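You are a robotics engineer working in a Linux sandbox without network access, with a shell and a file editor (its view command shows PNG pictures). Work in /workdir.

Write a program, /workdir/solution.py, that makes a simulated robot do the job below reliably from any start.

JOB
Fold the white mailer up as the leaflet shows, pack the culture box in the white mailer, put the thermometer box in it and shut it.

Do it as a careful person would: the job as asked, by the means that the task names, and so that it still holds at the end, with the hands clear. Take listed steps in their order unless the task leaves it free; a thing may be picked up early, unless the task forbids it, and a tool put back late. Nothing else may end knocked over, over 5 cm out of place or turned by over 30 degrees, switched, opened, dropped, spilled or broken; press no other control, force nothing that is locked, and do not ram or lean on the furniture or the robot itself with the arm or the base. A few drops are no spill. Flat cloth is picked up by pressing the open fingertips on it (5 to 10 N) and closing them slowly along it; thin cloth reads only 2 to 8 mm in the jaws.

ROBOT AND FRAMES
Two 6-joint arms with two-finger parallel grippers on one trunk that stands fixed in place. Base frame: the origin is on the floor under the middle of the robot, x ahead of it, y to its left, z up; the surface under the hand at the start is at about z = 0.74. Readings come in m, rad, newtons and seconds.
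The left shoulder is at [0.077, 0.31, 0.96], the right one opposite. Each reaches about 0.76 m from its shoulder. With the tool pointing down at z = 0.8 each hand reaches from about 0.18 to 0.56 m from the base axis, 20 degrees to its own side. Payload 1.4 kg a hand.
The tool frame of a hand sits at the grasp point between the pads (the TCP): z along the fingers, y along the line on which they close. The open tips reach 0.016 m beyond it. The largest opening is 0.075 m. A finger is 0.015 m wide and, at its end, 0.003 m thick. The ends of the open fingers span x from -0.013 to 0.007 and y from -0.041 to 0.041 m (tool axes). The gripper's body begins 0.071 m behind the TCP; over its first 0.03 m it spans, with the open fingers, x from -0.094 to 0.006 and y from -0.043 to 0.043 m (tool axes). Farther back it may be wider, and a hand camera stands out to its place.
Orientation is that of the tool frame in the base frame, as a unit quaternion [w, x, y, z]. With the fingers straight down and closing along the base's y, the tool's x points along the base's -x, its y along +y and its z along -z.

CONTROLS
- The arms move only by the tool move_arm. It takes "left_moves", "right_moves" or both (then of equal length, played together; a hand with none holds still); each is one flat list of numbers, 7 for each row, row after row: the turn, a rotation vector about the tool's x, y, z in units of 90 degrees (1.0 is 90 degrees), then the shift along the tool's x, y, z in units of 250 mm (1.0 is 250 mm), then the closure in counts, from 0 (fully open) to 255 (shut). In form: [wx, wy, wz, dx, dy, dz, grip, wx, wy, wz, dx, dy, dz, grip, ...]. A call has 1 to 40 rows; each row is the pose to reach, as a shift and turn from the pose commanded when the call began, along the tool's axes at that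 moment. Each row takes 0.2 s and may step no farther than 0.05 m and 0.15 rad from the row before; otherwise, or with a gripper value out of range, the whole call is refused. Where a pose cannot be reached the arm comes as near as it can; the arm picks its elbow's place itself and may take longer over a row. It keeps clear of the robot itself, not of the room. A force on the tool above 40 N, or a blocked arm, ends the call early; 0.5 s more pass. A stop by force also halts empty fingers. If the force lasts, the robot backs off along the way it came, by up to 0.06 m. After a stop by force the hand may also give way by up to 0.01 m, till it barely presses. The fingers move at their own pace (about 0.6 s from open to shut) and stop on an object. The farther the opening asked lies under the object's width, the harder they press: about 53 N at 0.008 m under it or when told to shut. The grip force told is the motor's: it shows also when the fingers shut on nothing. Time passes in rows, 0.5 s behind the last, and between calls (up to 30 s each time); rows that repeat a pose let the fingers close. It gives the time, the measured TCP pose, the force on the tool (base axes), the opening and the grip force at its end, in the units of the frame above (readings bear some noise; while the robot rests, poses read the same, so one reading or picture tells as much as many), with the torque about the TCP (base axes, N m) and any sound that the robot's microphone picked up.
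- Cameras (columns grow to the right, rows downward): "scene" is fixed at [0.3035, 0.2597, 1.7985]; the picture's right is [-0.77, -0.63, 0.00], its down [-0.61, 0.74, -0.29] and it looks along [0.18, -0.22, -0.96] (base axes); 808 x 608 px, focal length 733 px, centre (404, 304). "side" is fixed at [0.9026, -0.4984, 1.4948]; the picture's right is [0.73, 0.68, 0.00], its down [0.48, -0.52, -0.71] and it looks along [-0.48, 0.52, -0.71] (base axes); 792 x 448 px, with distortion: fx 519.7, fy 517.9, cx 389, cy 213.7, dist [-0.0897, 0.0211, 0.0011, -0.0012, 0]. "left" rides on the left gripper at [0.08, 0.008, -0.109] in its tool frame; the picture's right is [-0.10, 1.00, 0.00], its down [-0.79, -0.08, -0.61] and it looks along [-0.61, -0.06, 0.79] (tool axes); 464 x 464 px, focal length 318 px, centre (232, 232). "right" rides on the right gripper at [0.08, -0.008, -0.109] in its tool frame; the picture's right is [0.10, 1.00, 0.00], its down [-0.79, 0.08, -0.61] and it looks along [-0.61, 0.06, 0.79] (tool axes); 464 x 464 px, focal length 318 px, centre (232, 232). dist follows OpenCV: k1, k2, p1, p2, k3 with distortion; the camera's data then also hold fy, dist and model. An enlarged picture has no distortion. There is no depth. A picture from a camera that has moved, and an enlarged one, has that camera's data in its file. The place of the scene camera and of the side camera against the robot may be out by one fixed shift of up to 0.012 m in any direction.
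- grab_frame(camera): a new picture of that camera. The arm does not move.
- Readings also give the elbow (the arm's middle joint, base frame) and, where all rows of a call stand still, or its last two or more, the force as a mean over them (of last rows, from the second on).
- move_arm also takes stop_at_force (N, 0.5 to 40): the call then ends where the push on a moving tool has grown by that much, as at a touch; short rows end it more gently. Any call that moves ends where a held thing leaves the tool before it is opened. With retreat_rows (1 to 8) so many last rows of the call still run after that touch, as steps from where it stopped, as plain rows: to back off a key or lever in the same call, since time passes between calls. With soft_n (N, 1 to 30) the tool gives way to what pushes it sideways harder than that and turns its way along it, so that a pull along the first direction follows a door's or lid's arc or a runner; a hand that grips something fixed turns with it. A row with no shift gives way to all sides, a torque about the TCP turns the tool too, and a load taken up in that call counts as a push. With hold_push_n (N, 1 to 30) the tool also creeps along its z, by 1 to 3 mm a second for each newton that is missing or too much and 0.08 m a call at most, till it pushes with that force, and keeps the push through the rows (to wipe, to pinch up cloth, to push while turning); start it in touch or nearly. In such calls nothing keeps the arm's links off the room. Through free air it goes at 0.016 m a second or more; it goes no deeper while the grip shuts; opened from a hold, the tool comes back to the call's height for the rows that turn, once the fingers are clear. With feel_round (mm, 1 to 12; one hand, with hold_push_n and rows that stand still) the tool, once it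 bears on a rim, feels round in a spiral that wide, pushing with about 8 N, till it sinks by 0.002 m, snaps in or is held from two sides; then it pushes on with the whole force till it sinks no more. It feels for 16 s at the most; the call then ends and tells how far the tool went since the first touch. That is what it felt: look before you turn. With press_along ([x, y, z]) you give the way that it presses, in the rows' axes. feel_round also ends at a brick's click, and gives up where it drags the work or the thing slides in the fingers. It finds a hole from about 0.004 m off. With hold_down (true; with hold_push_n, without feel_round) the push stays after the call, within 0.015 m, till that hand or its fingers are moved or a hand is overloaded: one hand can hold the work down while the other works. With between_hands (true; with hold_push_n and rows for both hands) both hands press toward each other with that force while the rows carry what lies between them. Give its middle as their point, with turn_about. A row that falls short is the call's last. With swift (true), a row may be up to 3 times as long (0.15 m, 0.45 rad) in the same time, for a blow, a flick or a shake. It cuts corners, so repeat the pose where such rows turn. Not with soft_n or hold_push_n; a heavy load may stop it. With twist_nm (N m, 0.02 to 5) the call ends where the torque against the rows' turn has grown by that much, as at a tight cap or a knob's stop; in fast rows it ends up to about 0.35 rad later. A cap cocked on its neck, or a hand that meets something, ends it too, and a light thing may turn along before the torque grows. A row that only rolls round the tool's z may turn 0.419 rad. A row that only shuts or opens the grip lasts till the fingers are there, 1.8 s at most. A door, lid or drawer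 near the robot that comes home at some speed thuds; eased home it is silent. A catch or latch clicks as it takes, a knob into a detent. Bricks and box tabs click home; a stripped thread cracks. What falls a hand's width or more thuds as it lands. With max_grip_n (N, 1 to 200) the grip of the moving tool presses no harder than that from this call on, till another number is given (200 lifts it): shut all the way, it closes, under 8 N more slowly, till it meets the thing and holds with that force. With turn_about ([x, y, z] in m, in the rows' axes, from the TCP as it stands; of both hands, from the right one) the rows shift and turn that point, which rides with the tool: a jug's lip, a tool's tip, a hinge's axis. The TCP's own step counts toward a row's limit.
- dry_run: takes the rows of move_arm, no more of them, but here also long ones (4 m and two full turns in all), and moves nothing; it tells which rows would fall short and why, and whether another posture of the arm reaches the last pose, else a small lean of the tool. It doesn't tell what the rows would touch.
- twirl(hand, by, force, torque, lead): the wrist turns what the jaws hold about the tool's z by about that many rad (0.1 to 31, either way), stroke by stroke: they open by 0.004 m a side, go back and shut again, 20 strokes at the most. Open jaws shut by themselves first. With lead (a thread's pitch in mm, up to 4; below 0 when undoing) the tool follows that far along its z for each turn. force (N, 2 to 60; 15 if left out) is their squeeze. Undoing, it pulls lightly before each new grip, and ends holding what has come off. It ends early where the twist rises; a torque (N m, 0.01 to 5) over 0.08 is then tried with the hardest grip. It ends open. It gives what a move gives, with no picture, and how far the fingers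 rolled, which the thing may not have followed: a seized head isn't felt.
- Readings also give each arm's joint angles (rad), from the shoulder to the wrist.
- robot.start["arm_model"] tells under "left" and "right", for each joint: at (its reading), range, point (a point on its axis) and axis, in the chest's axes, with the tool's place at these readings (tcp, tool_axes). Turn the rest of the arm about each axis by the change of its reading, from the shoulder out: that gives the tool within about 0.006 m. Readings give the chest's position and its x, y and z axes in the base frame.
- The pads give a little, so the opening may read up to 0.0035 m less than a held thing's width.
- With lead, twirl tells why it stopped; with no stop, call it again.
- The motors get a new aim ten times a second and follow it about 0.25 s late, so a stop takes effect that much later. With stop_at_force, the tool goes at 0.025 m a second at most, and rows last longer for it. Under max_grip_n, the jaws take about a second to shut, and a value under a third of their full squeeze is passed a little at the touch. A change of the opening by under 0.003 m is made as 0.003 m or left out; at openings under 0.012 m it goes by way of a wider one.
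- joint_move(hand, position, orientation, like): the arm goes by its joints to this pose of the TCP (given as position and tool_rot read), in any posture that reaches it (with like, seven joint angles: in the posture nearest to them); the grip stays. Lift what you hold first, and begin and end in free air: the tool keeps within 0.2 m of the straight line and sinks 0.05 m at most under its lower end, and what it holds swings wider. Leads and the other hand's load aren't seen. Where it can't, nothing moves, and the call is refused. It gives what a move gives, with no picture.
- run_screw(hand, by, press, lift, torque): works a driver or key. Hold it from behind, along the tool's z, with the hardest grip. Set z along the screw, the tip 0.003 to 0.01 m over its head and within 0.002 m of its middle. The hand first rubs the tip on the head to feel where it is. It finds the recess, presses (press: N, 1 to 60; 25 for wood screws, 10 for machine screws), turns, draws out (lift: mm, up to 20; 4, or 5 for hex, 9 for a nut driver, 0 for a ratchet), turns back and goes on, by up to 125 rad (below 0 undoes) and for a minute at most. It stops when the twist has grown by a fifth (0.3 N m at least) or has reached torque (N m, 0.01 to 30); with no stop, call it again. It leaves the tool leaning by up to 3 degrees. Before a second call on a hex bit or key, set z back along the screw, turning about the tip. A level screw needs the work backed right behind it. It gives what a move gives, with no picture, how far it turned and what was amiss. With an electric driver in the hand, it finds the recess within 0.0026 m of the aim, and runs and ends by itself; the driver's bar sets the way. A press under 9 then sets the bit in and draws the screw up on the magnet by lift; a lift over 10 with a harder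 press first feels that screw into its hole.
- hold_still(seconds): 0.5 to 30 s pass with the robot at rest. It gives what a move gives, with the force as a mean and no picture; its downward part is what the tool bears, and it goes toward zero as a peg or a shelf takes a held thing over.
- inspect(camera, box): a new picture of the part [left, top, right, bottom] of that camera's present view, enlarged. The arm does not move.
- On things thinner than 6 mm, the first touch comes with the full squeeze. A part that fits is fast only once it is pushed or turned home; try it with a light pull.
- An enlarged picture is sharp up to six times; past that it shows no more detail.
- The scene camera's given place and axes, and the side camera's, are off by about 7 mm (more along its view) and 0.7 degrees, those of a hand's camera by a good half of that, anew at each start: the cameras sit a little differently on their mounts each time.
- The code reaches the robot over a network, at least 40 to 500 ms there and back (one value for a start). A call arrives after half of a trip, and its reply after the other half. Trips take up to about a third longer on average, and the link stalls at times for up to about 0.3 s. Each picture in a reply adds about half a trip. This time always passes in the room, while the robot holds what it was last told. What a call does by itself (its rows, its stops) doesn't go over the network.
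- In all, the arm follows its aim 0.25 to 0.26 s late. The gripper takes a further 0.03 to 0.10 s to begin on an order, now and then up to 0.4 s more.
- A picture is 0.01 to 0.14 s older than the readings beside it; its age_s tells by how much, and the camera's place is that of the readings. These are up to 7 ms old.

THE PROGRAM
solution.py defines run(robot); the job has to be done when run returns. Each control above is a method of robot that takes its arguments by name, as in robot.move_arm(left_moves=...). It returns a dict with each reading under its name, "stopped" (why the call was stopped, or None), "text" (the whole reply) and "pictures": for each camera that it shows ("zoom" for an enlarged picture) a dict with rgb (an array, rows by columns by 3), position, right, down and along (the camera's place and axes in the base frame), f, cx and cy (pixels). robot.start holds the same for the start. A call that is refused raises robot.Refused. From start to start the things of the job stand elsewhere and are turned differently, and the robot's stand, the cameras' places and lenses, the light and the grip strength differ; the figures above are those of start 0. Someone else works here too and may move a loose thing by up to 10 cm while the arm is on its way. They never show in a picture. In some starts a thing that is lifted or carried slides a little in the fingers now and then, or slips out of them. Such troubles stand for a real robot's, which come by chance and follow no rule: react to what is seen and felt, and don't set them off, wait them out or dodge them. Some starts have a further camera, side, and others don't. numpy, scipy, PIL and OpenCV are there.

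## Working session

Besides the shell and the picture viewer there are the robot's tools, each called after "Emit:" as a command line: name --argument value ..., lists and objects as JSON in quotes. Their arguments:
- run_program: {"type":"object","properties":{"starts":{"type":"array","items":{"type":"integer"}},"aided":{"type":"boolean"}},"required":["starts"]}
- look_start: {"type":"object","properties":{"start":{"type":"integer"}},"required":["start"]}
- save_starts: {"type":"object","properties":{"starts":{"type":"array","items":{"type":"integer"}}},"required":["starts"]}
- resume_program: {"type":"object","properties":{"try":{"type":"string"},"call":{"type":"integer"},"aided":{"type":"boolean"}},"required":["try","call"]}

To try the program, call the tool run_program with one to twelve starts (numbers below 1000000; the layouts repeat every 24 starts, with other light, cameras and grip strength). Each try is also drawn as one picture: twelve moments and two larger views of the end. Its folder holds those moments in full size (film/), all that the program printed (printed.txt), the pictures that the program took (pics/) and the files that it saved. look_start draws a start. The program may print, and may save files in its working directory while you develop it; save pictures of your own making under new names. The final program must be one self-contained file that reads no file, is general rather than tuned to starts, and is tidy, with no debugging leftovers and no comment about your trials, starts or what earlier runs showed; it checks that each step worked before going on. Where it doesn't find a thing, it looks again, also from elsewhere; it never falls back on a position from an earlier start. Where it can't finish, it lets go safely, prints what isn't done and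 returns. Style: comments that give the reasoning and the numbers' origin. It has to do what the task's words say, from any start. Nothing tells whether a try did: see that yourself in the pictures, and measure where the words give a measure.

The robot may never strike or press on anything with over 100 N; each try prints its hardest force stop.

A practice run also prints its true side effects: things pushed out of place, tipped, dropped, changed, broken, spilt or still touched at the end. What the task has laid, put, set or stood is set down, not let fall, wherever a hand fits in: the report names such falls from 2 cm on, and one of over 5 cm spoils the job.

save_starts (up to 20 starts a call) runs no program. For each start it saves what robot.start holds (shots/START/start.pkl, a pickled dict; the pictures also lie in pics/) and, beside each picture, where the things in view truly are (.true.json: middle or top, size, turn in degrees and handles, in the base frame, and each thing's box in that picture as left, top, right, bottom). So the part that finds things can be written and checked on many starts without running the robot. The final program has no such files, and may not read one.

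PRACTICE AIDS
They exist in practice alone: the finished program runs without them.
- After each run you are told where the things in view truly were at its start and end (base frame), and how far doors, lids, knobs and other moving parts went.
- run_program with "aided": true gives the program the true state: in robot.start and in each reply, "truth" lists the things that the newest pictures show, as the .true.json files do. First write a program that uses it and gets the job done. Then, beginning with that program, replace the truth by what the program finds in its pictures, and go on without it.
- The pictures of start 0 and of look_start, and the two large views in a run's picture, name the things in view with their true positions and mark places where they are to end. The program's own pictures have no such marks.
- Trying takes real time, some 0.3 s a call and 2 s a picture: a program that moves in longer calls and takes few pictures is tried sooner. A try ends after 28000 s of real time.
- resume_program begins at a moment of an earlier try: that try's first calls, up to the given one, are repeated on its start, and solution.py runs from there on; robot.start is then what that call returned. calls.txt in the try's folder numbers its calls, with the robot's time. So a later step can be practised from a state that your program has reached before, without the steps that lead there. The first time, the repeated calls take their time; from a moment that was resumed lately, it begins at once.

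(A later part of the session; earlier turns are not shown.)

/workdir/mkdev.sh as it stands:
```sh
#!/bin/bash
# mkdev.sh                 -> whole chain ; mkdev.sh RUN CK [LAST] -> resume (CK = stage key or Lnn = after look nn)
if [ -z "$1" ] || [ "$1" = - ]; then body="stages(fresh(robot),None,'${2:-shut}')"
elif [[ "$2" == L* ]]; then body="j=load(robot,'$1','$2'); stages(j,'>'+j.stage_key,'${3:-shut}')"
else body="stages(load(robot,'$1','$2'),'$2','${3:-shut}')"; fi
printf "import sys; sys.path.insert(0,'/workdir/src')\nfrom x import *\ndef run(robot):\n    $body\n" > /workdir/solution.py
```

```bash
cd /workdir; ./mkdev.sh 105 L8 walls; cat src/b_model.py src/c_see.py
```

```text
from a_base import *


# -------------------------------------------------------------- the mailer
# Mailer frame: origin in the middle of the floor panel's underside, x along the
# floor, y towards the lid. The outline (mm) was traced from a rectified picture
# of the blank. Each panel is a stiff plate; its crease lies at half thickness.
BOARD = 0.003
FRONT_Y, SIDE_X, WALL = 0.0615, 0.1033, 0.063


def both_halves(half):
    """A polygon that is symmetric about x = 0, from its half at x > 0."""
    return half + [(-x, y) for x, y in reversed(half)]


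def make_panels():
    """name: (parent, point on the crease, crease axis, outline), all in the flat blank."""
    notch = [(11.1, -124.7), (9.8, -119.4), (5.9, -115.4), (1.5, -114.0)]
    table = {
        "floor": (None, (0, 0), EX, both_halves([(103.3, -61.5), (103.3, 61.5)])),
        "front": ("floor", (0, -61.5), -EX, both_halves(notch[::-1] + [(101, -124.7), (101, -61.5)])),
        "back": ("floor", (0, 61.5), EX, both_halves([(101, 61.5), (101, 125.5)])),
        "lid": ("back", (0, 124.5), EX, both_halves([(93, 124.5), (93, 245.5)])),
        "tuck": ("lid", (0, 244.1), EX, both_halves(
            [(87.6, 244.1), (87.7, 280), (86, 288.4), (81.3, 295.3), (74.2, 300.1), (66, 302)])),
    }
    ear = [(100, 65.1), (154, 65.1), (157.9, 69), (157.9, 106.8), (133, 120.6), (100, 122.6)]
    tab = [(234.9, 20.3), (238, 22.5), (238, 42.3), (234.9, 44.6), (234.9, 55.9), (173, 58.7)]
    wing = [(92.2, 128.2), (101.5, 129.3), (110.3, 133.4), (119.3, 140.3), (128.9, 150.7),
            (146.6, 178.5), (146.5, 219), (92.2, 238.6)]
    outer = [(103.3, 61.5), (109.7, 63.2), (167.5, 63.2)]
    for s in (1, -1):
        for name, parent, x, outline in [
                ("outer", "floor", 103.3, outer + [(x, -y) for x, y in outer[::-1]]),
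                ("top", ("outer", s), 166.3, [(166.3, 58.7), (173, 58.7), (173, -58.7), (166.3, -58.7)]),
                ("inner", ("top", s), 173.0, tab + [(x, -y) for x, y in tab[::-1]]),
                ("front ear", "front", 100.0, [(x, -y) for x, y in ear]),
                ("back ear", "back", 100.0, ear),
                ("wing", "lid", 92.2, wing)]:
            table[name, s] = (parent, (s * x, 0), -s * EY, [(s * x, y) for x, y in outline])
    panels = {}
    for name, (parent, point, axis, outline) in table.items():
        outline = np.array(outline, float) / 1000
        after = np.roll(outline, -1, 0)
        if np.sum(outline[:, 0] * after[:, 1] - outline[:, 1] * after[:, 0]) < 0:
            outline = outline[::-1]
        panels[name] = (parent, np.array([point[0] / 1000, point[1] / 1000, BOARD / 2]), axis, outline)
    return panels


PANELS = make_panels()
CREASES = [name for name in PANELS if name != "floor"]
SLOTS = [np.array([(x - 2.3, y + 13), (x + 2.3, y + 13), (x + 2.3, y - 13), (x - 2.3, y - 13)]) / 1000
         for x in (-97.2, 97.2) for y in (-32.5, 32.5)]


def panel_poses(base, angles):
    """For each panel, the pose that takes points of the flat blank to their places."""
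    poses = {"floor": base}
    for name in CREASES:
        parent, point, axis, _ = PANELS[name]
        a = angles.get(name, 0.0)
        poses[name] = poses[parent] @ about(point, axis, a) if a else poses[parent]
    return poses


def panel_corners(base, angles):
    return [apply(t, np.pad(PANELS[name][3], ((0, 0), (0, 1)))) for name, t in panel_poses(base, angles).items()]


def inside(outline, pts):
    """Which of the points (..., 2) lie inside a polygon."""
    x, y = pts[..., 0], pts[..., 1]
    result = np.zeros(x.shape, bool)
    for (x0, y0), (x1, y1) in zip(outline, np.roll(outline, -1, 0)):
        if y0 != y1:
            result ^= ((y0 > y) != (y1 > y)) & (x < x0 + (y - y0) * (x1 - x0) / (y1 - y0))
    return result


def along_outline(outline, step):
    """Evenly spread points on a polygon, with the outward normals."""
    pts, normals = [], []
    for a, b in zip(outline, np.roll(outline, -1, 0)):
        length = np.linalg.norm(b - a)
        if length < 0.004:
            continue
        n = max(1, int(round(length / step)))
        pts += [a + (b - a) * (i + 0.5) / n for i in range(n)]
        normals += [np.array([b[1] - a[1], a[0] - b[0]]) / length] * n
    return np.array(pts), np.array(normals)


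def blank_outline(step):
    """Points and outward normals on the rim of the flat blank's upper face, slots included."""
    found = [along_outline(p[3], step) for p in PANELS.values()] + [along_outline(s, step) for s in SLOTS]
    pts, normals = (np.concatenate(c) for c in zip(*found))
    free = np.ones(len(pts), bool)
    for p in PANELS.values():
        free &= ~inside(p[3], pts + 0.0035 * normals)
    for s in SLOTS:
        free |= inside(s, pts + 0.0035 * normals)
    pts, normals = pts[free], normals[free]
    return np.c_[pts, np.full(len(pts), BOARD)], np.c_[normals, np.zeros(len(pts))]


# --------------------------------------------------------------- the hands
TIP_Z, OPEN = 0.016, 0.075


def box_corners(xs, ys, zs):
    return np.array([(x, y, z) for x in xs for y in ys for z in zs], float)


def hand_parts(opening):
    """Convex pieces of a hand (tool frame), measured in pictures of it from three sides."""
    h = 500 * opening
    parts = []
    for s in (1, -1):
        # A finger is a wedge: (x from, x to, z, thickness) in mm.
        cuts = [(-6, 6.5, 16, 3), (-26, 6.5, -7, 7.5), (-66, 7, -42, 18), (-97, 7, -64, 24), (-97, 7, -73, 24)]
        for pair in zip(cuts, cuts[1:]):
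            parts.append(np.concatenate([box_corners((a, b), (s * h, s * (h + t)), (z,)) for a, b, z, t in pair]))
    parts.append(box_corners((-98, 8), (-max(49, h + 24), max(49, h + 24)), (-96, -71)))
    parts.append(box_corners((-92, -12), (-32, 32), (-150, -96)))
    parts.append(box_corners((-78, -10), (-38, 38), (-215, -150)))
    parts.append(box_corners((-14, 80), (-14, 14), (-128, -114)))
    parts.append(box_corners((72, 108), (-22, 22), (-140, -104)))
    return [p / 1000 for p in parts]


HAND_BODY = np.concatenate(hand_parts(OPEN))
from b_model import *


# ---------------------------------------------------------------- pictures
class Picture:
    """One picture with its pinhole camera; pose has the axes right, down, along."""

    def __init__(self, data):
        self.rgb = np.ascontiguousarray(data["rgb"])
        self.f, self.centre = data["f"], np.array([data["cx"], data["cy"]]) - 0.5
        if data.get("dist") is not None:
            had = np.array([[self.f, 0, self.centre[0]], [0, data.get("fy", self.f), self.centre[1]], [0, 0, 1]])
            wanted = had.copy()
            wanted[1, 1] = self.f
            self.rgb = cv2.undistort(self.rgb, had, np.asarray(data["dist"], float), None, wanted)
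        u, _, vt = np.linalg.svd(np.stack([data["right"], data["down"], data["along"]], 1))
        self.told = pose(u @ vt, data["position"])
        self.pose = self.told
        self.hidden = np.zeros(self.rgb.shape[:2], np.uint8)
        # The wood is brown and the board white: the blue channel parts them best.
        self.blue = cv2.GaussianBlur(self.rgb[..., 2].astype(np.float32), (0, 0), 0.7)

    def project(self, pts, at=None):
        p = apply(inv(self.pose if at is None else at), pts)
        return self.centre + self.f * p[..., :2] / np.maximum(p[..., 2:], 0.01)

    def on_plane(self, uv, z):
        uv = np.asarray(uv, float)
        rays = np.concatenate([(uv - self.centre) / self.f, np.ones(uv.shape[:-1] + (1,))], -1) @ self.pose[:3, :3].T
        return self.pose[:3, 3] + rays * (z - self.pose[2, 3]) / np.minimum(rays[..., 2:], -1e-3)

    def hide(self, parts, margin):
        """Mark the pixels that these convex pieces cover, and a margin in pixels round them."""
        for part in parts:
            depth = apply(inv(self.pose), part)[:, 2]
            if depth.max() > 0.02:
                hull = cv2.convexHull(np.clip(self.project(part), -9999, 9999).astype(np.int32))
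                cv2.fillConvexPoly(self.hidden, hull, 1)
                cv2.polylines(self.hidden, [hull], True, 1, 2 * margin + 1)

    def usable(self, uv):
        h, w = self.hidden.shape
        x, y = np.round(uv[..., 0]).astype(int), np.round(uv[..., 1]).astype(int)
        within = (x > 1) & (y > 1) & (x < w - 2) & (y < h - 2)
        return within & (self.hidden[np.clip(y, 0, h - 1), np.clip(x, 0, w - 1)] == 0)


def sample(image, uv):
    uv = uv.astype(np.float32)
    return cv2.remap(image, uv[..., 0], uv[..., 1], cv2.INTER_LINEAR, borderMode=cv2.BORDER_REPLICATE)


def picture_normals(pic, pts, normals, tangents):
    """Pixels of rim points, and the rim's outward normals in the picture."""
    uv = pic.project(pts)
    t = pic.project(pts + 1e-3 * tangents) - uv
    n = np.stack([t[:, 1], -t[:, 0]], 1) / np.maximum(np.linalg.norm(t, axis=1), 1e-9)[:, None]
    flip = np.sum(n * (pic.project(pts + 1e-3 * normals) - uv), 1) < 0
    n[flip] *= -1
    return uv, n


def seek_rim(pic, uv, n, reach):
    """Along each normal, the nearest strong step from white board to something darker."""
    steps = np.arange(-reach - 2, reach + 2.01, 0.5 if reach < 8 else 1.0)
    k = 2 if reach < 8 else 1
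    line = uv[:, None] + steps[None, :, None] * n[:, None]
    v = sample(pic.blue, line)
    drop = (v[:, :-2 * k] - v[:, 2 * k:]) * pic.usable(line)[:, k:-k]
    strength = drop / (v[:, :-2 * k] + 25)
    score = np.minimum(strength, 0.25) * (1 - 0.5 * (steps[k:-k] / (reach + 2)) ** 2)
    score[:, 1:-1] *= (drop[:, 1:-1] >= drop[:, :-2]) & (drop[:, 1:-1] >= drop[:, 2:])
    i = np.argmax(score[:, 1:-1], 1) + 1
    rows = np.arange(len(uv))
    a, b, c = drop[rows, i - 1], drop[rows, i], drop[rows, i + 1]
    fine = np.clip(0.5 * (a - c) / np.minimum(a - 2 * b + c, -1e-6), -0.5, 0.5)
    offset = steps[k:-k][i] + fine * (steps[1] - steps[0])
    return uv + offset[:, None] * n, (score[rows, i] > 0.06) & pic.usable(uv)


def solve(residuals, x, prior, scale, rounds=4):
    """Gauss-Newton with Cauchy weights; prior(x) gives further residuals in sigmas.

    Returns the solution and the information matrix of the data alone.
    """
    x = np.array(x, float)
    for _ in range(rounds):
        r, p = residuals(x), prior(x)
        nudged = [x + 1e-5 * e for e in np.eye(len(x))]
        j = np.stack([residuals(y) - r for y in nudged], 1) / 1e-5
        jp = np.stack([prior(y) - p for y in nudged], 1) / 1e-5
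        w = 1 / (1 + (r / scale) ** 2) / scale ** 2
        information = j.T @ (w[:, None] * j)
        x -= np.linalg.solve(information + jp.T @ jp, j.T @ (w * r) + jp.T @ p)
    return x, information


RIM, RIM_OUT = blank_outline(0.004)
# How far a hand camera may sit off its told place (rad, m): the task's figures.
MOUNT_SIGMA = np.array([0.005] * 3 + [0.003, 0.003, 0.005])


def place_camera(pic, base, reaches=(40, 40, 25, 15, 8, 4, 3, 3)):
    """Move a picture's camera till the flat blank at base fits what it shows.

    Returns the information matrix of the camera's pose (a twist in its own frame)
    and the share of the rim in view that was found within a pixel.
    """
    pts, out = apply(base, RIM), RIM_OUT @ base[:3, :3].T
    start = pic.pose
    x = np.zeros(6)
    sigma = np.array([0.06] * 3 + [0.015] * 3)
    for reach in reaches:
        uv, n = picture_normals(pic, pts, out, np.cross(EZ, out))
        seen, ok = seek_rim(pic, uv, n, reach)
        if ok.sum() < 20:
            return np.zeros((6, 6)), 0.0
        x, information = solve(lambda v: np.sum((pic.project(pts[ok], start @ twist(v)) - seen[ok]) * n[ok], 1),
                               x, lambda v: v / sigma, max(0.6, reach / 5), 3)
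        pic.pose = start @ twist(x)
    miss = np.abs(np.sum((pic.project(pts) - seen) * n, 1))
    return information, np.sum(ok & (miss < 1)) / max(1, pic.usable(uv).sum())


def finger_rim(opening):
    """Points, outward normals and tangents of the fingers' outline as their own camera sees it.

    The shape (mm) was fitted to hand-camera pictures at several openings. The fingers
    travel 4.4 % farther than the opening reads, as their pads overlap when shut.
    """
    half = 522 * opening
    back, thick = [-10, -5, 0, 6, 12, 20, 30, 40], [2.9, 3.8, 4.7, 5.7, 7.0, 10.4, 14.6, 18.8]
    rim = []
    for s in (1, -1):
        for b in np.arange(-10, 38, 2.0):
            t, t1 = np.interp([b, b + 1], back, thick)
            rim.append([(6.5, s * (half + t), -b), (0, s, 0), (0, s * (t1 - t), -1)])
        if opening > 0.03:
            rim += [[(-6 - k, s * (half - 1.26 + 0.071 * k), 16 - k), (0, -s, 0), (-1, 0, -1)] for k in range(3, 45, 3)]
        rim += [[(6.5, s * (half + (1.2 if opening > 0.03 else 0.3)), 16.6), (1, 0, 1), (0, 1, 0)]] * 3
    rim = np.array(rim, float)
    return rim[:, 0] / 1000, rim[:, 1], rim[:, 2]


def fit_mount(shots, mount):
    """The camera's true place on its hand, from the fingers' outline in (picture, opening) pairs."""
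    x = np.zeros(6)
    views = []
    for pic, opening in shots:
        view = copy.copy(pic)
        view.hidden = np.zeros_like(pic.hidden)
        view.blue = cv2.GaussianBlur(pic.rgb[..., 0].astype(np.float32), (0, 0), 0.7)
        views.append((view, finger_rim(opening)))
    for reach in (24, 24, 14, 8, 4, 3, 3):
        found = []
        for view, (pts, normals, tangents) in views:
            view.pose = mount @ twist(x)
            uv, n = picture_normals(view, pts, normals, tangents)
            seen, ok = seek_rim(view, uv, -n, reach)
            found.append((view, pts[ok], seen[ok], n[ok]))
        x, information = solve(
            lambda v: np.concatenate([np.sum((w.project(p, mount @ twist(v)) - s) * n, 1) for w, p, s, n in found]),
            x, lambda v: v / MOUNT_SIGMA, max(0.5, reach / 5), 3)
    return x, information / len(shots)


def slid(base, v):
    """A pose on the table, turned by v[0] and shifted by v[1:3] in its own axes."""
    return base @ pose(turn(EZ, v[0]), [v[1], v[2], 0])


def top_view(cell):
    """A grid of points on the plane of the table, rows along y and columns along x."""
    xs, ys = np.meshgrid(np.arange(-0.1, 1.1, cell), np.arange(-0.7, 0.7, cell))
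    return np.stack([xs, ys, np.full(xs.shape, TABLE)], -1)


def find_mailer(pic, base, angles, most, reach):
    """Rough pose of the mailer, within reach (m) of base and turned from it by most degrees at most:
    its outline is matched to the white patches of a top view."""
    cell, half = 0.005, 68
    grid = top_view(cell)
    uv = pic.project(grid)
    known = pic.usable(uv)
    blue = sample(cv2.blur(pic.blue, (3, 3)), uv)
    level = cv2.threshold(blue[known].astype(np.uint8), 0, 255, cv2.THRESH_OTSU)[0]
    white = np.where(known, np.where(blue > level, 1, -1), 0).astype(np.float32)
    near = (np.linalg.norm(grid[half:-half, half:-half] - base[:3, 3], axis=2) < reach).astype(np.uint8)
    best = (-np.inf,)
    for yaw in np.radians(np.arange(-most, most, 3)):
        turned = slid(base, [yaw, 0, 0])
        shape = np.zeros((2 * half + 1, 2 * half + 1), np.uint8)
        for corners in panel_corners(turned, angles):
            seen = pic.on_plane(pic.project(corners), TABLE) - base[:3, 3]
            cv2.fillPoly(shape, [np.round(16 * (seen[:, :2] / cell + half)).astype(np.int32)], 1, shift=4)
        inner_band = shape - cv2.erode(shape, np.ones((7, 7), np.uint8))
        outer_band = cv2.dilate(shape, np.ones((7, 7), np.uint8)) - shape
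        template = (0.2 * shape + inner_band - outer_band.astype(float)).astype(np.float32)
        match = cv2.matchTemplate(white, template / np.abs(template).sum(), cv2.TM_CCORR)
        _, score, _, (i, j) = cv2.minMaxLoc(match, near)
        if score > best[0]:
            best = (score, pose(turned[:3, :3], grid[j + half, i + half]))
    return best[1]


def board_colour(pic, base):
    """How a camera shows the white of the flat blank."""
    uv = pic.project(apply(base, RIM - 0.008 * RIM_OUT))
    x, y = np.round(uv[pic.usable(uv)]).astype(int).T
    return np.median(pic.rgb[y, x], 0)


def place_blank(pic, base, reaches=(20, 12, 6, 3, 3)):
    """Slide the flat blank till it fits the picture."""
    for reach in reaches:
        out = RIM_OUT @ base[:3, :3].T
        uv, n = picture_normals(pic, apply(base, RIM), out, np.cross(EZ, out))
        seen, ok = seek_rim(pic, uv, n, reach)

        def misses(v):
            return np.sum((pic.project(apply(slid(base, v), RIM[ok])) - seen[ok]) * n[ok], 1)

        if ok.sum() > 20:
            base = slid(base, solve(misses, np.zeros(3), lambda v: v / 0.1, max(0.6, reach / 5), 3)[0])
    return base
```

Emit:
resume_program --try "105_start261" --call 150 --aided true

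```text
start 261: the program ran to its end; ended at 559 s after 101 calls; force stops 0; side effects: none; picture: runs/110_start261/film.png
truly, at the start (base frame, m): white mailer middle [0.403, 0.062, 0.741], turned -66.0 degrees; culture box middle [0.306, 0.362, 0.749], turned 92.0 degrees; white mailer inside top [0.407, 0.064, 0.743], turned -66.0 degrees; thermometer box middle [0.288, -0.207, 0.749], turned -53.0 degrees; white mailer left inner wall middle [0.321, 0.249, 0.741], turned to 0.0 degrees (shut 90.0, open 0.0); white mailer left wall top middle [0.334, 0.218, 0.741], turned to 0.0 degrees (shut 90.0, open 0.0); white mailer left outer wall middle [0.348, 0.186, 0.741], turned to 0.0 degrees (shut 90.0, open 0.0); white mailer left front ear middle [0.268, 0.142, 0.741], turned to -0.0 degrees (shut 90.0, open 0.0); white mailer left back ear middle [0.435, 0.216, 0.741], turned to 0.0 degrees (shut 90.0, open 0.0); white mailer front wall middle [0.318, 0.025, 0.741], turned to 0.0 degrees (shut 90.0, open 0.0); white mailer right front ear middle [0.371, -0.091, 0.741], turned to -0.0 degrees (shut 90.0, open 0.0); white mailer left lid wing middle [0.526, 0.243, 0.741], turned to 0.0 degrees (shut 90.0, open 0.0); white mailer right outer wall middle [0.458, -0.061, 0.741], turned to 0.0 degrees (shut 90.0, open 0.0); white mailer back wall middle [0.488, 0.1, 0.741], turned to -0.0 degrees (shut 90.0, open 0.0); white mailer right wall top middle [0.472, -0.093, 0.741], turned to 0.0 degrees (shut 90.0, open 0.0); white mailer right inner wall middle [0.486, -0.124, 0.741], turned to 0.0 degrees (shut 90.0, open 0.0)
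truly, at the end (base frame, m): white mailer middle [0.363, -0.008, 0.741], turned -88.0 degrees; culture box middle [0.306, 0.499, 0.749], turned 152.0 degrees; white mailer inside top [0.367, -0.008, 0.743], turned -88.0 degrees; thermometer box middle [0.378, -0.396, 0.749], turned 1.0 degrees; white mailer right lid wing middle [0.42, -0.12, 0.865], turned to 16.3 degrees (shut 90.0, open 0.0); white mailer left lid wing middle [0.417, 0.11, 0.865], turned to 0.0 degrees (shut 90.0, open 0.0); white mailer right inner wall middle [0.371, -0.212, 0.742], turned to -0.0 degrees (shut 90.0, open 0.0); white mailer left inner wall middle [0.354, 0.196, 0.741], turned to 0.3 degrees (shut 90.0, open 0.0); white mailer right front ear middle [0.286, -0.133, 0.769], turned to -36.5 degrees (shut 90.0, open 0.0); white mailer right wall top middle [0.37, -0.178, 0.742], turned to 0.0 degrees (shut 90.0, open 0.0); white mailer left front ear middle [0.276, 0.11, 0.769], turned to -36.5 degrees (shut 90.0, open 0.0); white mailer left wall top middle [0.356, 0.162, 0.742], turned to -0.3 degrees (shut 90.0, open 0.0); white mailer right outer wall middle [0.368, -0.143, 0.742], turned to 0.0 degrees (shut 90.0, open 0.0); white mailer left outer wall middle [0.357, 0.127, 0.742], turned to 0.0 degrees (shut 90.0, open 0.0); white mailer right back ear middle [0.439, -0.131, 0.772], turned to -20.5 degrees (shut 90.0, open 0.0); white mailer left back ear middle [0.43, 0.12, 0.772], turned to -22.8 degrees (shut 90.0, open 0.0)
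truly, parts that move: white mailer left inner wall turns from 90 (shut) to 0 (open) degrees: 0 at the start, 0 to 0.6 on the way, 0.3 at the end; white mailer left wall top turns from 90 (shut) to 0 (open) degrees: 0 at the start, -0.3 to 0.9 on the way, -0.3 at the end; white mailer left outer wall turns from 90 (shut) to 0 (open) degrees: 0 at the start, 0 to 3.2 on the way, 0 at the end; white mailer left front ear turns from 90 (shut) to 0 (open) degrees: -0 at the start, -74.4 to -0 on the way, -36.5 at the end; white mailer left back ear turns from 90 (shut) to 0 (open) degrees: 0 at the start, -36.7 to 0.6 on the way, -22.8 at the end; white mailer front wall turns from 90 (shut) to 0 (open) degrees: 0 at the start, 0 to 160.2 on the way, 81.4 at the end; white mailer right front ear turns from 90 (shut) to 0 (open) degrees: -0 at the start, -74.4 to -0 on the way, -36.5 at the end; white mailer left lid wing turns from 90 (shut) to 0 (open) degrees: 0 at the start, 0 to 0 on the way, 0 at the end
look 1 c185 | 0.96 moved 3,8,3.2 front=86 feR=-37 feL=-36
look 2 c198 | 0.97 moved -0,-0,0.3 wR=15
look 3 c223 | 0.95 moved -0,1,0.1 back=34 wR=19
look 4 c251 | 0.94 moved 2,1,-0.2 front=81 back=90 lid=2 beR=-21 wR=16 beL=-23
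checkpoint walls call 251 t 554.0
```

```bash
cd /workdir; cat src/c_shape.py src/c_things.py src/e_survey.py
```

```text
from c_see import *

# ------------------------------------------------ the mailer, partly folded
NAMES = list(PANELS)


def lineage(name):
    """A panel and those between it and the floor."""
    return [] if name is None else [name] + lineage(PANELS[name][0])


# MOVED[i, j]: crease j carries panel i.
MOVED = np.array([[crease in lineage(name) for crease in CREASES] for name in NAMES])


def blank_map():
    """Which panel covers each square millimetre of the flat blank (-1 for none)."""
    grid = np.stack(np.meshgrid(np.arange(-320, 320), np.arange(-320, 320), indexing="ij"), -1) / 1000 + 0.0005
    labels = np.full(grid.shape[:2], -1)
    for i, name in enumerate(NAMES):
        labels[inside(PANELS[name][3], grid)] = i
    for slot in SLOTS:
        labels[inside(slot, grid)] = -1
    return labels


BLANK_MAP = blank_map()


def panel_under(pts):
    cells = np.clip(np.floor(pts * 1000) + 320, 0, 639).astype(int)
    return BLANK_MAP[cells[..., 0], cells[..., 1]]


def panel_edges(step=0.005):
    """Points on all panels' edges: place, outward normal, panel, and whether the edge is a cut."""
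    found = [along_outline(PANELS[name][3], step) + (i,) for i, name in enumerate(NAMES)]
    found += [along_outline(slot, step) + (0,) for slot in SLOTS]
    pts, out = (np.concatenate([f[k] for f in found]) for k in (0, 1))
    owner = np.concatenate([np.full(len(f[0]), f[2]) for f in found])
    kin = np.array([[PANELS[a][0] == b or PANELS[b][0] == a or a == b for b in NAMES] + [False] for a in NAMES])
    return np.c_[pts, np.zeros(len(pts))], np.c_[out, np.zeros(len(pts))], owner, ~kin[owner, panel_under(pts + 0.002 * out)]


EDGE_AT, EDGE_OUT, EDGE_OWNER, EDGE_CUT = panel_edges()


def board_depth(pic, poses, uv):
    """How deep in the picture the nearest board lies at these pixels (inf for none)."""
    cameras = np.linalg.inv(poses) @ pic.pose
    rays = np.c_[(uv - pic.centre) / pic.f, np.ones(len(uv))] @ cameras[:, :3, :3].transpose(0, 2, 1)
    eyes = cameras[:, None, :3, 3]
    depth = (np.clip(eyes[..., 2], 0, BOARD) - eyes[..., 2]) / (rays[..., 2] + 1e-12)
    hit = panel_under(eyes[..., :2] + depth[..., None] * rays[..., :2]) == np.arange(len(NAMES))[:, None]
    return np.where(hit & (depth > 0), depth, np.inf).min(0)


def expected_steps(pic, base, angles):
    """Where a picture should step from white board to dark: to the table, or to a cut edge,
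    which shows the brown flutes. Gives points, pixels, normals towards the dark, and panels."""
    poses = panel_poses(base, angles)
    poses = np.array([poses[name] for name in NAMES])
    r, eye = poses[EDGE_OWNER, :3, :3], pic.pose[:3, 3]
    middle = np.einsum("nij,nj->ni", r, EDGE_AT + EZ * BOARD / 2) + poses[EDGE_OWNER, :3, 3]
    out = np.einsum("nij,nj->ni", r, EDGE_OUT)
    face = r[:, :, 2] * np.sign(np.sum(r[:, :, 2] * (eye - middle), 1))[:, None]
    near, far = middle + face * BOARD / 2, middle - face * BOARD / 2
    uv, n = picture_normals(pic, near, out - 0.05 * face * np.sign(np.sum(out * (eye - middle), 1))[:, None],
                            np.cross(face, out))
    far_uv = pic.project(far)
    width = np.maximum(np.sum((far_uv - uv) * n, 1), 0)
    within, beyond = board_depth(pic, poses, np.r_[uv - 2.5 * n, uv + (width[:, None] + 2.5) * n]).reshape(2, -1)
    shown = (np.minimum(within, beyond) > (near - eye) @ pic.pose[:3, 2] - 0.006) & pic.usable(uv)
    band = EDGE_CUT & (width > 1.5)
    first = shown & np.isfinite(within) & (band | np.isinf(beyond) & (EDGE_CUT | (width < 1.5)))
    second = shown & band & np.isfinite(beyond)
    third = shown & ~EDGE_CUT & (width >= 1.5) & np.isinf(beyond)
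    return (np.r_[near[first], far[second | third]], np.r_[uv[first], far_uv[second | third]],
            np.r_[n[first], (n * np.where(second, -1, 1)[:, None])[second | third]],
            np.r_[EDGE_OWNER[first], EDGE_OWNER[second | third]])


def step_strength(pic, uv, n, slack=1.5):
    """1 where a clear step to the dark lies within slack pixels, down to 0 where there is none."""
    if not len(uv):
        return np.zeros(0)
    offsets = np.arange(-slack - 1.5, slack + 1.51, 1.0)
    v = sample(pic.blue, uv[:, None] + offsets[None, :, None] * n[:, None])
    return np.clip(((v[:, :-3] - v[:, 3:]) / (v[:, :-3] + 25)).max(1) / 0.2, 0, 1)


def fit_shape(pics, base, angles, give, reaches=(12, 6, 3, 3)):
    """Slide the mailer and turn its creases, each by about its give (rad) at most, till it fits the
    pictures. The first camera is taken as exact; the others, on the hands, may give a little."""
    start = np.array([angles.get(name, 0.0) for name in CREASES])
    a, count = start.copy(), 3 + len(CREASES)
    pics = [copy.copy(pic) for pic in pics]
    sigma = np.r_[0.1, 0.02, 0.02, [give[name] for name in CREASES], np.tile([0.005] * 3 + [0.0015] * 3, len(pics) - 1)]
    given = np.zeros(len(sigma) - count)
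    for reach in reaches:
        poses = panel_poses(base, dict(zip(CREASES, a)))
        pivots = np.array([base[:3, 3]] + [apply(poses[name], PANELS[name][1]) for name in CREASES])
        axes = np.array([EZ] + [poses[name][:3, :3] @ PANELS[name][2] for name in CREASES])
        rows, misses = [np.zeros((0, len(sigma)))], [[]]
        for k, pic in enumerate(pics):
            pts, uv, n, owner = expected_steps(pic, base, dict(zip(CREASES, a)))
            if len(pts) < 10:
                continue
            seen, ok = seek_rim(pic, uv, n, reach)
            ways = np.zeros((len(pts), len(sigma), 3))
            swings = np.cross(axes, pts[:, None] - pivots)
            ways[:, 0], ways[:, 1:3], ways[:, 3:count] = swings[:, 0], base[:3, :2].T, swings[:, 1:] * MOVED[owner][..., None]
            if k:
                own = count + 6 * (k - 1)
                ways[:, own:own + 3] = np.cross(pts[:, None] - pic.pose[:3, 3], pic.pose[:3, :3].T)
                ways[:, own + 3:own + 6] = -pic.pose[:3, :3].T
            rows.append(np.sum((pic.project(pts[:, None] + 1e-4 * ways) - uv[:, None]) * n[:, None], 2)[ok] / 1e-4)
            misses.append(np.sum((seen - uv) * n, 1)[ok])
        j, miss = np.concatenate(rows), np.concatenate(misses)
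        scale, x = max(0.7, reach / 4), np.zeros(len(sigma))
        for _ in range(4):
            # Points on one edge err together, so each counts as if it were 3 times less sure.
            w = 1 / (1 + ((miss - j @ x) / scale) ** 2) / (3 * scale) ** 2
            x = np.linalg.solve(j.T @ (w[:, None] * j) + np.diag(sigma ** -2),
                                j.T @ (w * miss) + np.r_[0, 0, 0, start - a, -given] / sigma ** 2)
        base, a, given = slid(base, x), a + x[3:count], given + x[count:]
        for pic, v in zip(pics[1:], x[count:].reshape(-1, 6)):
            pic.pose = pic.pose @ twist(v)
    return Shape(pics, base, dict(zip(CREASES, a)))


class Shape:
    """A pose of the mailer with its creases' angles, and how well the pictures bear it out."""

    def __init__(self, pics, base, angles, slack=1.5):
        self.pics, self.base, self.angles = pics, base, angles
        steps = [expected_steps(pic, base, angles) for pic in pics]
        self.owner = np.concatenate([s[3] for s in steps])
        self.strength = np.concatenate([step_strength(pic, s[1], s[2], slack) for pic, s in zip(pics, steps)])
        self.score = np.sum(self.strength - 0.5)

    def share(self, *names):
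        """The share of these panels' edges (of all, if none is named) that the pictures show."""
        mine = np.isin(self.owner, [NAMES.index(name) for name in names or NAMES])
        return self.strength[mine].sum() / max(mine.sum(), 5)

    def searched(self, give, crease, low, high):
        """The best fit with one crease anywhere between two angles (degrees)."""
        tried = np.radians(np.arange(low, high + 1, 1.5 if crease in ("back", "lid") else 3))
        scores = np.array([Shape(self.pics, self.base, {**self.angles, crease: a}, 3).score for a in tried])
        padded = np.r_[-np.inf, scores, -np.inf]
        peaks = sorted(np.flatnonzero((scores >= padded[:-2]) & (scores > padded[2:])), key=lambda i: -scores[i])
        fits = [fit_shape(self.pics, self.base, {**self.angles, crease: tried[i]}, give) for i in peaks[:2]]
        return max([self] + fits, key=lambda shape: shape.score)
from c_shape import *

# --------------------------------------------------------------- the boxes
# A box's frame lies in its middle, x along its length. Sizes (m) were measured in pictures.
CULTURE, THERMOMETER = "culture box", "thermometer box"
SIZES = {CULTURE: np.array([0.085, 0.052, 0.018]), THERMOMETER: np.array([0.14, 0.032, 0.018])}
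# Which of a twist's six numbers are free: for a box that lies flat, and for one between the pads.
LYING, HELD = [2, 3, 4], [1, 3, 4, 5]


def corners_of(name, t):
    return apply(t, box_corners(*[(-s / 2, s / 2) for s in SIZES[name]]))


def hues(pic, white):
    """Logarithms of red, green and blue against the board's white; the offset quiets the grain in the dark."""
    return np.moveaxis(np.log(cv2.GaussianBlur(pic.rgb.astype(np.float32), (0, 0), 0.8) / white + 0.1), -1, 0)


def wooden(pic, white, uv):
    """Which of these pixels show the table's brown."""
    r, g, b = (sample(channel.astype(np.float32), uv) for channel in hues(pic, white))
    return (r - b > 0.25) & (g - b > 0.07) & (r - g > 0.08)


def tinted(pic, name, white):
    """A copy of a picture that is bright where it shows a box's colour. Pink is the only colour here
    with much red and more blue than green, and the box's green the only one with little of both."""
    r, g, b = hues(pic, white)
    strength = np.minimum(r - g - 0.15, 2.5 * (b - g + 0.08)) if name == CULTURE else np.minimum(g - r, 2.5 * (g - b - 0.05))
    view = copy.copy(pic)
    view.blue = (200 * np.clip(strength / 0.4, 0, 1)).astype(np.float32)
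    return view


def filled(view):
    """A tinted view with its largest patch filled in, as the print on a label has the box's colour."""
    mask = (view.blue > 50).astype(np.uint8)
    labels = cv2.connectedComponents(cv2.dilate(mask, np.ones((7, 7), np.uint8)))[1] * mask
    if mask.any():
        uv = np.argwhere(labels == np.bincount(labels[labels > 0]).argmax())[:, ::-1]
        hull = cv2.fillConvexPoly(np.zeros_like(view.blue), cv2.convexHull(uv.astype(np.int32)), 200)
        view.blue = np.maximum(view.blue, cv2.blur(cv2.erode(hull, np.ones((3, 3))), (3, 3)))
    return view


def box_outline(pic, name, t, mailer):
    """Points on a box's outline that the mailer does not hide, their pixels, and the outward normals there."""
    corners = corners_of(name, t)
    ring = corners[cv2.convexHull(pic.project(corners).astype(np.float32), returnPoints=False).ravel()]
    pts, tangents = [], []
    for a, b in zip(ring, np.roll(ring, -1, 0)):
        n = int(np.linalg.norm(b - a) / 0.004)
        pts += [a + (b - a) * (i + 0.5) / n for i in range(n)]
        tangents += [unit(b - a)] * n
    pts = np.array(pts)
    uv, n = picture_normals(pic, pts, pts - t[:3, 3], np.array(tangents))
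    shown = pic.usable(uv) & (board_depth(pic, mailer, uv) > apply(inv(pic.pose), pts)[:, 2] - 0.006)
    return pts[shown], uv[shown], n[shown]


def fit_box(views, name, t, mailer, free=LYING, reaches=(0.02, 0.012, 0.006, 0.003, 0.003)):
    """Move a box till its outline fits the tinted views; each reach is in m. Returns its pose,
    the length of outline (m) that was found, and the share which that is of the part in view."""
    def moved(v):
        full = np.zeros(6)
        full[free] = v
        return t @ twist(full)

    sigma = np.array([0.3] * 3 + [0.02] * 3)[free]
    for reach in reaches:
        found = []
        for view in views:
            pts, uv, n = box_outline(view, name, t, mailer)
            if len(pts) > 5:
                pixel = np.linalg.norm(t[:3, 3] - view.pose[:3, 3]) / view.f
                seen, ok = seek_rim(view, uv, n, int(np.clip(reach / pixel, 2, 40)))
                found.append((view, pts[ok], seen[ok], n[ok], pixel))
        if sum(len(f[1]) for f in found) < 8:
            return t, 0.0, 0.0
        x, _ = solve(lambda v: np.concatenate([pixel * np.sum((view.project(apply(moved(v) @ inv(t), pts)) - seen) * n, 1)
                                               for view, pts, seen, n, pixel in found]),
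                     np.zeros(len(free)), lambda v: v / sigma, reach / 3, 3)
        t = moved(x)
    strength = np.concatenate([step_strength(view, *box_outline(view, name, t, mailer)[1:], max(1.5, 0.0015 / pixel))
                               for view, *_, pixel in found])
    return t, 0.004 * strength.sum(), strength.sum() / max(1, len(strength))


def seek_box(view, name, mailer):
    """The best fit of a box, lying at the table's height, to any patch of its colour in a tinted view."""
    size = SIZES[name]
    mask = ((view.blue > 70) & (view.hidden == 0)).astype(np.uint8)
    count, labels = cv2.connectedComponents(cv2.dilate(mask, np.ones((9, 9), np.uint8)))
    best = (None, 0.0, 0.0)
    for label in np.argsort(-np.bincount(labels[mask > 0], minlength=count))[:4]:
        uv = np.argwhere((labels == label) & (mask > 0))[:, ::-1]
        if len(uv) < 25:
            continue
        middle, sides, angle = cv2.minAreaRect(view.on_plane(uv, TABLE + 0.7 * size[2])[:, :2].astype(np.float32))
        if not 0.02 < max(sides) < size[0] + 0.06:
            continue
        for k in (0, 1):
            # Part of the box may be hidden, at either end.
            t, short = pose(turn(EZ, np.radians(angle + 90 * k)), [*middle, TABLE + size[2] / 2]), size[0] - sides[k]
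            for shift in (0,) if short < 0.015 else (-short / 2, short / 2):
                if sides[1 - k] < size[1] + 0.035:
                    fit = fit_box([view], name, slid(t, [0, shift, 0]), mailer)
                    best = max(best, fit, key=lambda f: f[1] * f[2] ** 2)
    return best


# --------------------------------------------------------------- the table
class Table:
    """A map of the table: where its wood reaches, and what stands on it beyond the job's things."""

    CELL = 0.005

    def __init__(self, views, covered):
        """views are (picture, white) pairs; covered are the outlines of things that lie on the table."""
        self.grid = top_view(self.CELL)
        wood, seen = np.zeros((2, *self.grid.shape[:2]), bool)
        for pic, white in views:
            uv = pic.project(self.grid)
            known = pic.usable(uv) & (apply(inv(pic.pose), self.grid)[..., 2] > 0.1)
            wood |= known & wooden(pic, white, uv)
            seen |= known
        things = self.drawn(covered)
        wood = cv2.morphologyEx(wood.astype(np.uint8), cv2.MORPH_OPEN, np.ones((5, 5), np.uint8))
        # The table is the wood that lies round the things, and it has no bays.
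        labels = cv2.connectedComponents(wood | cv2.dilate(things, np.ones((7, 7), np.uint8)))[1]
        mine = np.isin(labels, labels[things > 0]) & (wood > 0)
        top = self.drawn([self.grid[mine]])
        other = seen & (wood == 0) & (cv2.dilate(things, np.ones((7, 7), np.uint8)) == 0) & (self.grid[..., 0] > 0.55)
        other = cv2.morphologyEx(other.astype(np.uint8), cv2.MORPH_OPEN, np.ones((5, 5), np.uint8))
        self.inset, self.room = self.distances(top), self.distances(1 - other)

    def cells(self, pts):
        return np.clip(np.round((pts[..., :2] - self.grid[0, 0, :2]) / self.CELL), 0,
                       np.array(self.grid.shape[1::-1]) - 1).astype(np.int32)

    def drawn(self, outlines):
        mask = np.zeros(self.grid.shape[:2], np.uint8)
        for outline in outlines:
            cv2.fillConvexPoly(mask, cv2.convexHull(self.cells(outline)), 1)
        return mask

    def distances(self, mask):
        return self.CELL * cv2.distanceTransform(mask, cv2.DIST_L2, 5)

    def read(self, field, pts):
        cells = self.cells(pts)
        return field[cells[..., 1], cells[..., 0]]
from d_rig import *


def aimed(hand, point, pitch=0.0, lean=0.0, roll=0.0):
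    """Tool pose with the fingertips at point: straight down and facing away from the
    shoulder, then pitched outwards, leant sideways and rolled (degrees, mirrored for the right)."""
    s = SIDE[hand]
    yaw = np.arctan2(point[1] - 0.3 * s, point[0] - 0.06)
    a, b, c = np.radians([pitch, lean, roll])
    r = turn(EZ, yaw) @ turn(EY, -a) @ turn(EX, s * b) @ turn(EZ, s * c) @ R_DOWN
    return pose(r, np.asarray(point, float) - TIP_Z * r[:, 2])


def lowest(t, opening=0.075):
    return min(apply(t, p)[:, 2].min() for p in hand_parts(opening))


def parked(hand):
    return Aim(aimed(hand, [0.2, 0.55 * SIDE[hand], 0.95]), OPEN)


class Survey(Rig):
    """Finds the blank and uses it as the target on which arms and cameras are calibrated."""

    # (pitch, lean, roll) in degrees and height of the tips: spread over the postures of the job
    VIEWS = [(0, 0, 0, 0.22), (-10, 20, 60, 0.12), (25, 35, 100, 0.08), (45, 0, 50, 0.07), (10, -35, 20, 0.07),
             (35, -30, -40, 0.08), (0, -10, -100, 0.07), (30, 25, -80, 0.08), (-10, 30, -20, 0.06), (15, 0, 10, 0.05)]

    def __init__(self, robot):
        super().__init__(robot)
        self.scene = Picture(robot.start["pictures"]["scene"])
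        self.base = pose(None, [0.45, 0, TABLE])
        self.white = {}

    def scene_picture(self, pts=None, margin=15):
        """A picture of the scene camera, enlarged round these points."""
        if pts is None:
            pic = Picture(self.robot.grab_frame(camera="scene")["pictures"]["scene"])
        else:
            uv = self.scene.project(pts)
            h, w = self.scene.hidden.shape
            low = np.clip(uv.min(0) - margin, 0, [w - 40, h - 40])
            high = np.clip(uv.max(0) + margin, low + 40, [w, h])
            pic = Picture(self.robot.inspect(camera="scene", box=[int(v) for v in (*low, *high)])["pictures"]["zoom"])
        pic.pose = self.scene.pose
        for hand in HANDS:
            pic.hide(self.body(hand), int(0.006 * pic.f))
        return pic

    def flight(self, hand, target):
        """A long way through free air. It stays 0.05 m over the table and 0.03 m ahead of the
        trunk, or as far off as its ends."""
        arm = self.arms[hand]
        floor = min(TABLE + 0.05, lowest(arm.goal.t), lowest(target.t))
        gap = min(0.03, arm.trunk_gap(arm.goal.t), arm.trunk_gap(target.t))
        return [aim.shifted([max(0.0, gap - arm.trunk_gap(aim.t)), 0, max(0.0, floor - lowest(aim.t))])
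                for aim in self.swing(hand, target)]

    def park(self, *hands):
        self.follow(**{hand: self.flight(hand, parked(hand)) for hand in hands})

    def view_of_blank(self, hand, pitch, lean, roll, height):
        """The reachable pose of this posture whose picture would fix the camera best."""
        arm, best = self.arms[hand], (-np.inf, None)
        for x in np.arange(0.24, 0.5, 0.04):
            for y in np.arange(-0.15, 0.26, 0.05):
                t = aimed(hand, [x, y * SIDE[hand], TABLE + height], pitch, lean, roll)
                if arm.ease(t) < 0.12:
                    continue
                t[2, 3] += max(0.0, TABLE + 0.05 - lowest(t))
                p = apply(inv(t @ arm.mount) @ self.base, RIM)
                uv = p[:, :2] / p[:, 2:]
                seen = (p[:, 2] > 0) & (np.abs(uv).max(1) < 0.68) & (uv[:, 1] < 0.6 * np.abs(uv[:, 0]) - 0.1)
                if seen.sum() > 30:
                    score = np.log(np.sum(1 / p[seen, 2] ** 2)) + np.linalg.slogdet(np.cov(uv[seen].T))[1]
                    best = max(best, (score, t), key=lambda c: c[0])
        return best[1]

    def measure_camera(self, pic):
        """Place a hand camera on the blank; a poor fit is begun again from other headings."""
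        told = pic.pose
        seeds = sorted(((a, b) for a in range(-2, 3) for b in range(-2, 3)), key=lambda s: np.hypot(*s))
        for a, b in seeds:
            pic.pose = told @ twist([0.09 * a, 0.09 * b, 0, 0, 0, 0])
            information, share = place_camera(pic, self.base)
            if share > 0.85:
                return information
        return None

    def calibrate(self, hand, told):
        """Look at the blank from several postures; returns whether they agree on the arm's errors."""
        arm = self.arms[hand]
        arm.errors, arm.mount, views, shots = arm.MEAN.copy(), told, [], []
        self.resume(hand)
        for k, posture in enumerate(self.VIEWS):
            t = self.view_of_blank(hand, *posture)
            if t is None:
                continue
            self.follow(4, **{hand: self.flight(hand, Aim(t, OPEN * (1 - k % 2)))})
            self.learn_friction(hand)
            pic = self.hand_picture(hand)
            shots.append((pic, arm.opening))
            information = self.measure_camera(pic)
            if information is not None:
                views.append((arm.q, arm.heading, pic.pose, information))
                self.white.setdefault(hand, board_colour(pic, self.base))
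                if len(views) in (1, 3):
                    arm.calibrate(told, fit_mount(shots, told), views)
                    self.resume(hand)
        misfit = arm.calibrate(told, fit_mount(shots, told), views)
        self.resume(hand)
        self.park(hand)
        self.trace_calibration(hand, views, misfit)
        return len(views) >= 5 and misfit < 3

    def overview(self, hand, x=0.28, y=0.33):
        """A picture of the table from above and some 0.3 m ahead; y counts towards the hand's own side."""
        self.follow(4, **{hand: self.flight(hand, Aim(aimed(hand, [x, y * SIDE[hand], TABLE + 0.24], 9), OPEN))})
        return self.hand_picture(hand)

    def find_blank(self):
        """Find the flat blank anywhere on the table. Returns an enlarged picture of it, whose
        camera has been moved to where it fits best."""
        for hand in (None, *HANDS):
            pic = self.overview(hand, y=0.1) if hand else self.scene_picture()
            base = place_blank(pic, find_mailer(pic, self.base, {}, 180, 1.0))
            if hand:
                self.park(hand)
            pic = self.scene_picture(apply(base, RIM))
            base = place_blank(pic, base, (40, 20, 12, 6, 6))
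            if place_camera(pic, base, (10, 6, 3, 3))[1] > 0.6:
                self.base = base
                return pic
        raise Trouble("the blank is not to be seen")

    def survey(self):
        for hand in HANDS:
            self.take_over(hand)
        self.park(*HANDS)
        # The blank is known to lie flat on the table, which sets the scene camera's tilt and height right.
        pic = self.find_blank()
        self.scene.pose = pic.pose
        self.white["scene"] = board_colour(pic, self.base)
        for hand in HANDS:
            told = self.arms[hand].mount
            for attempt in (1, 2, 3):
                before, agreed = self.base, self.calibrate(hand, told)
                self.find_blank()
                if agreed and np.abs(apply(self.base, RIM) - apply(before, RIM)).max() < 0.002:
                    break
                need(attempt < 3, "the %s arm cannot be calibrated on the blank" % hand)
        self.recentre()

    def recentre(self):
        """So far all places are as the scene camera has them, some centimetres off. What counts
        for the reach is where the arms stand, so the frame is shifted to them."""
        shift = np.mean([arm.errors[21:] for arm in self.arms.values()], 0) * [1, 1, 0]
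        self.scene.pose, self.base = pose(None, -shift) @ self.scene.pose, pose(None, -shift) @ self.base
        for hand, arm in self.arms.items():
            arm.errors[21:] -= shift
            self.resume(hand)
```

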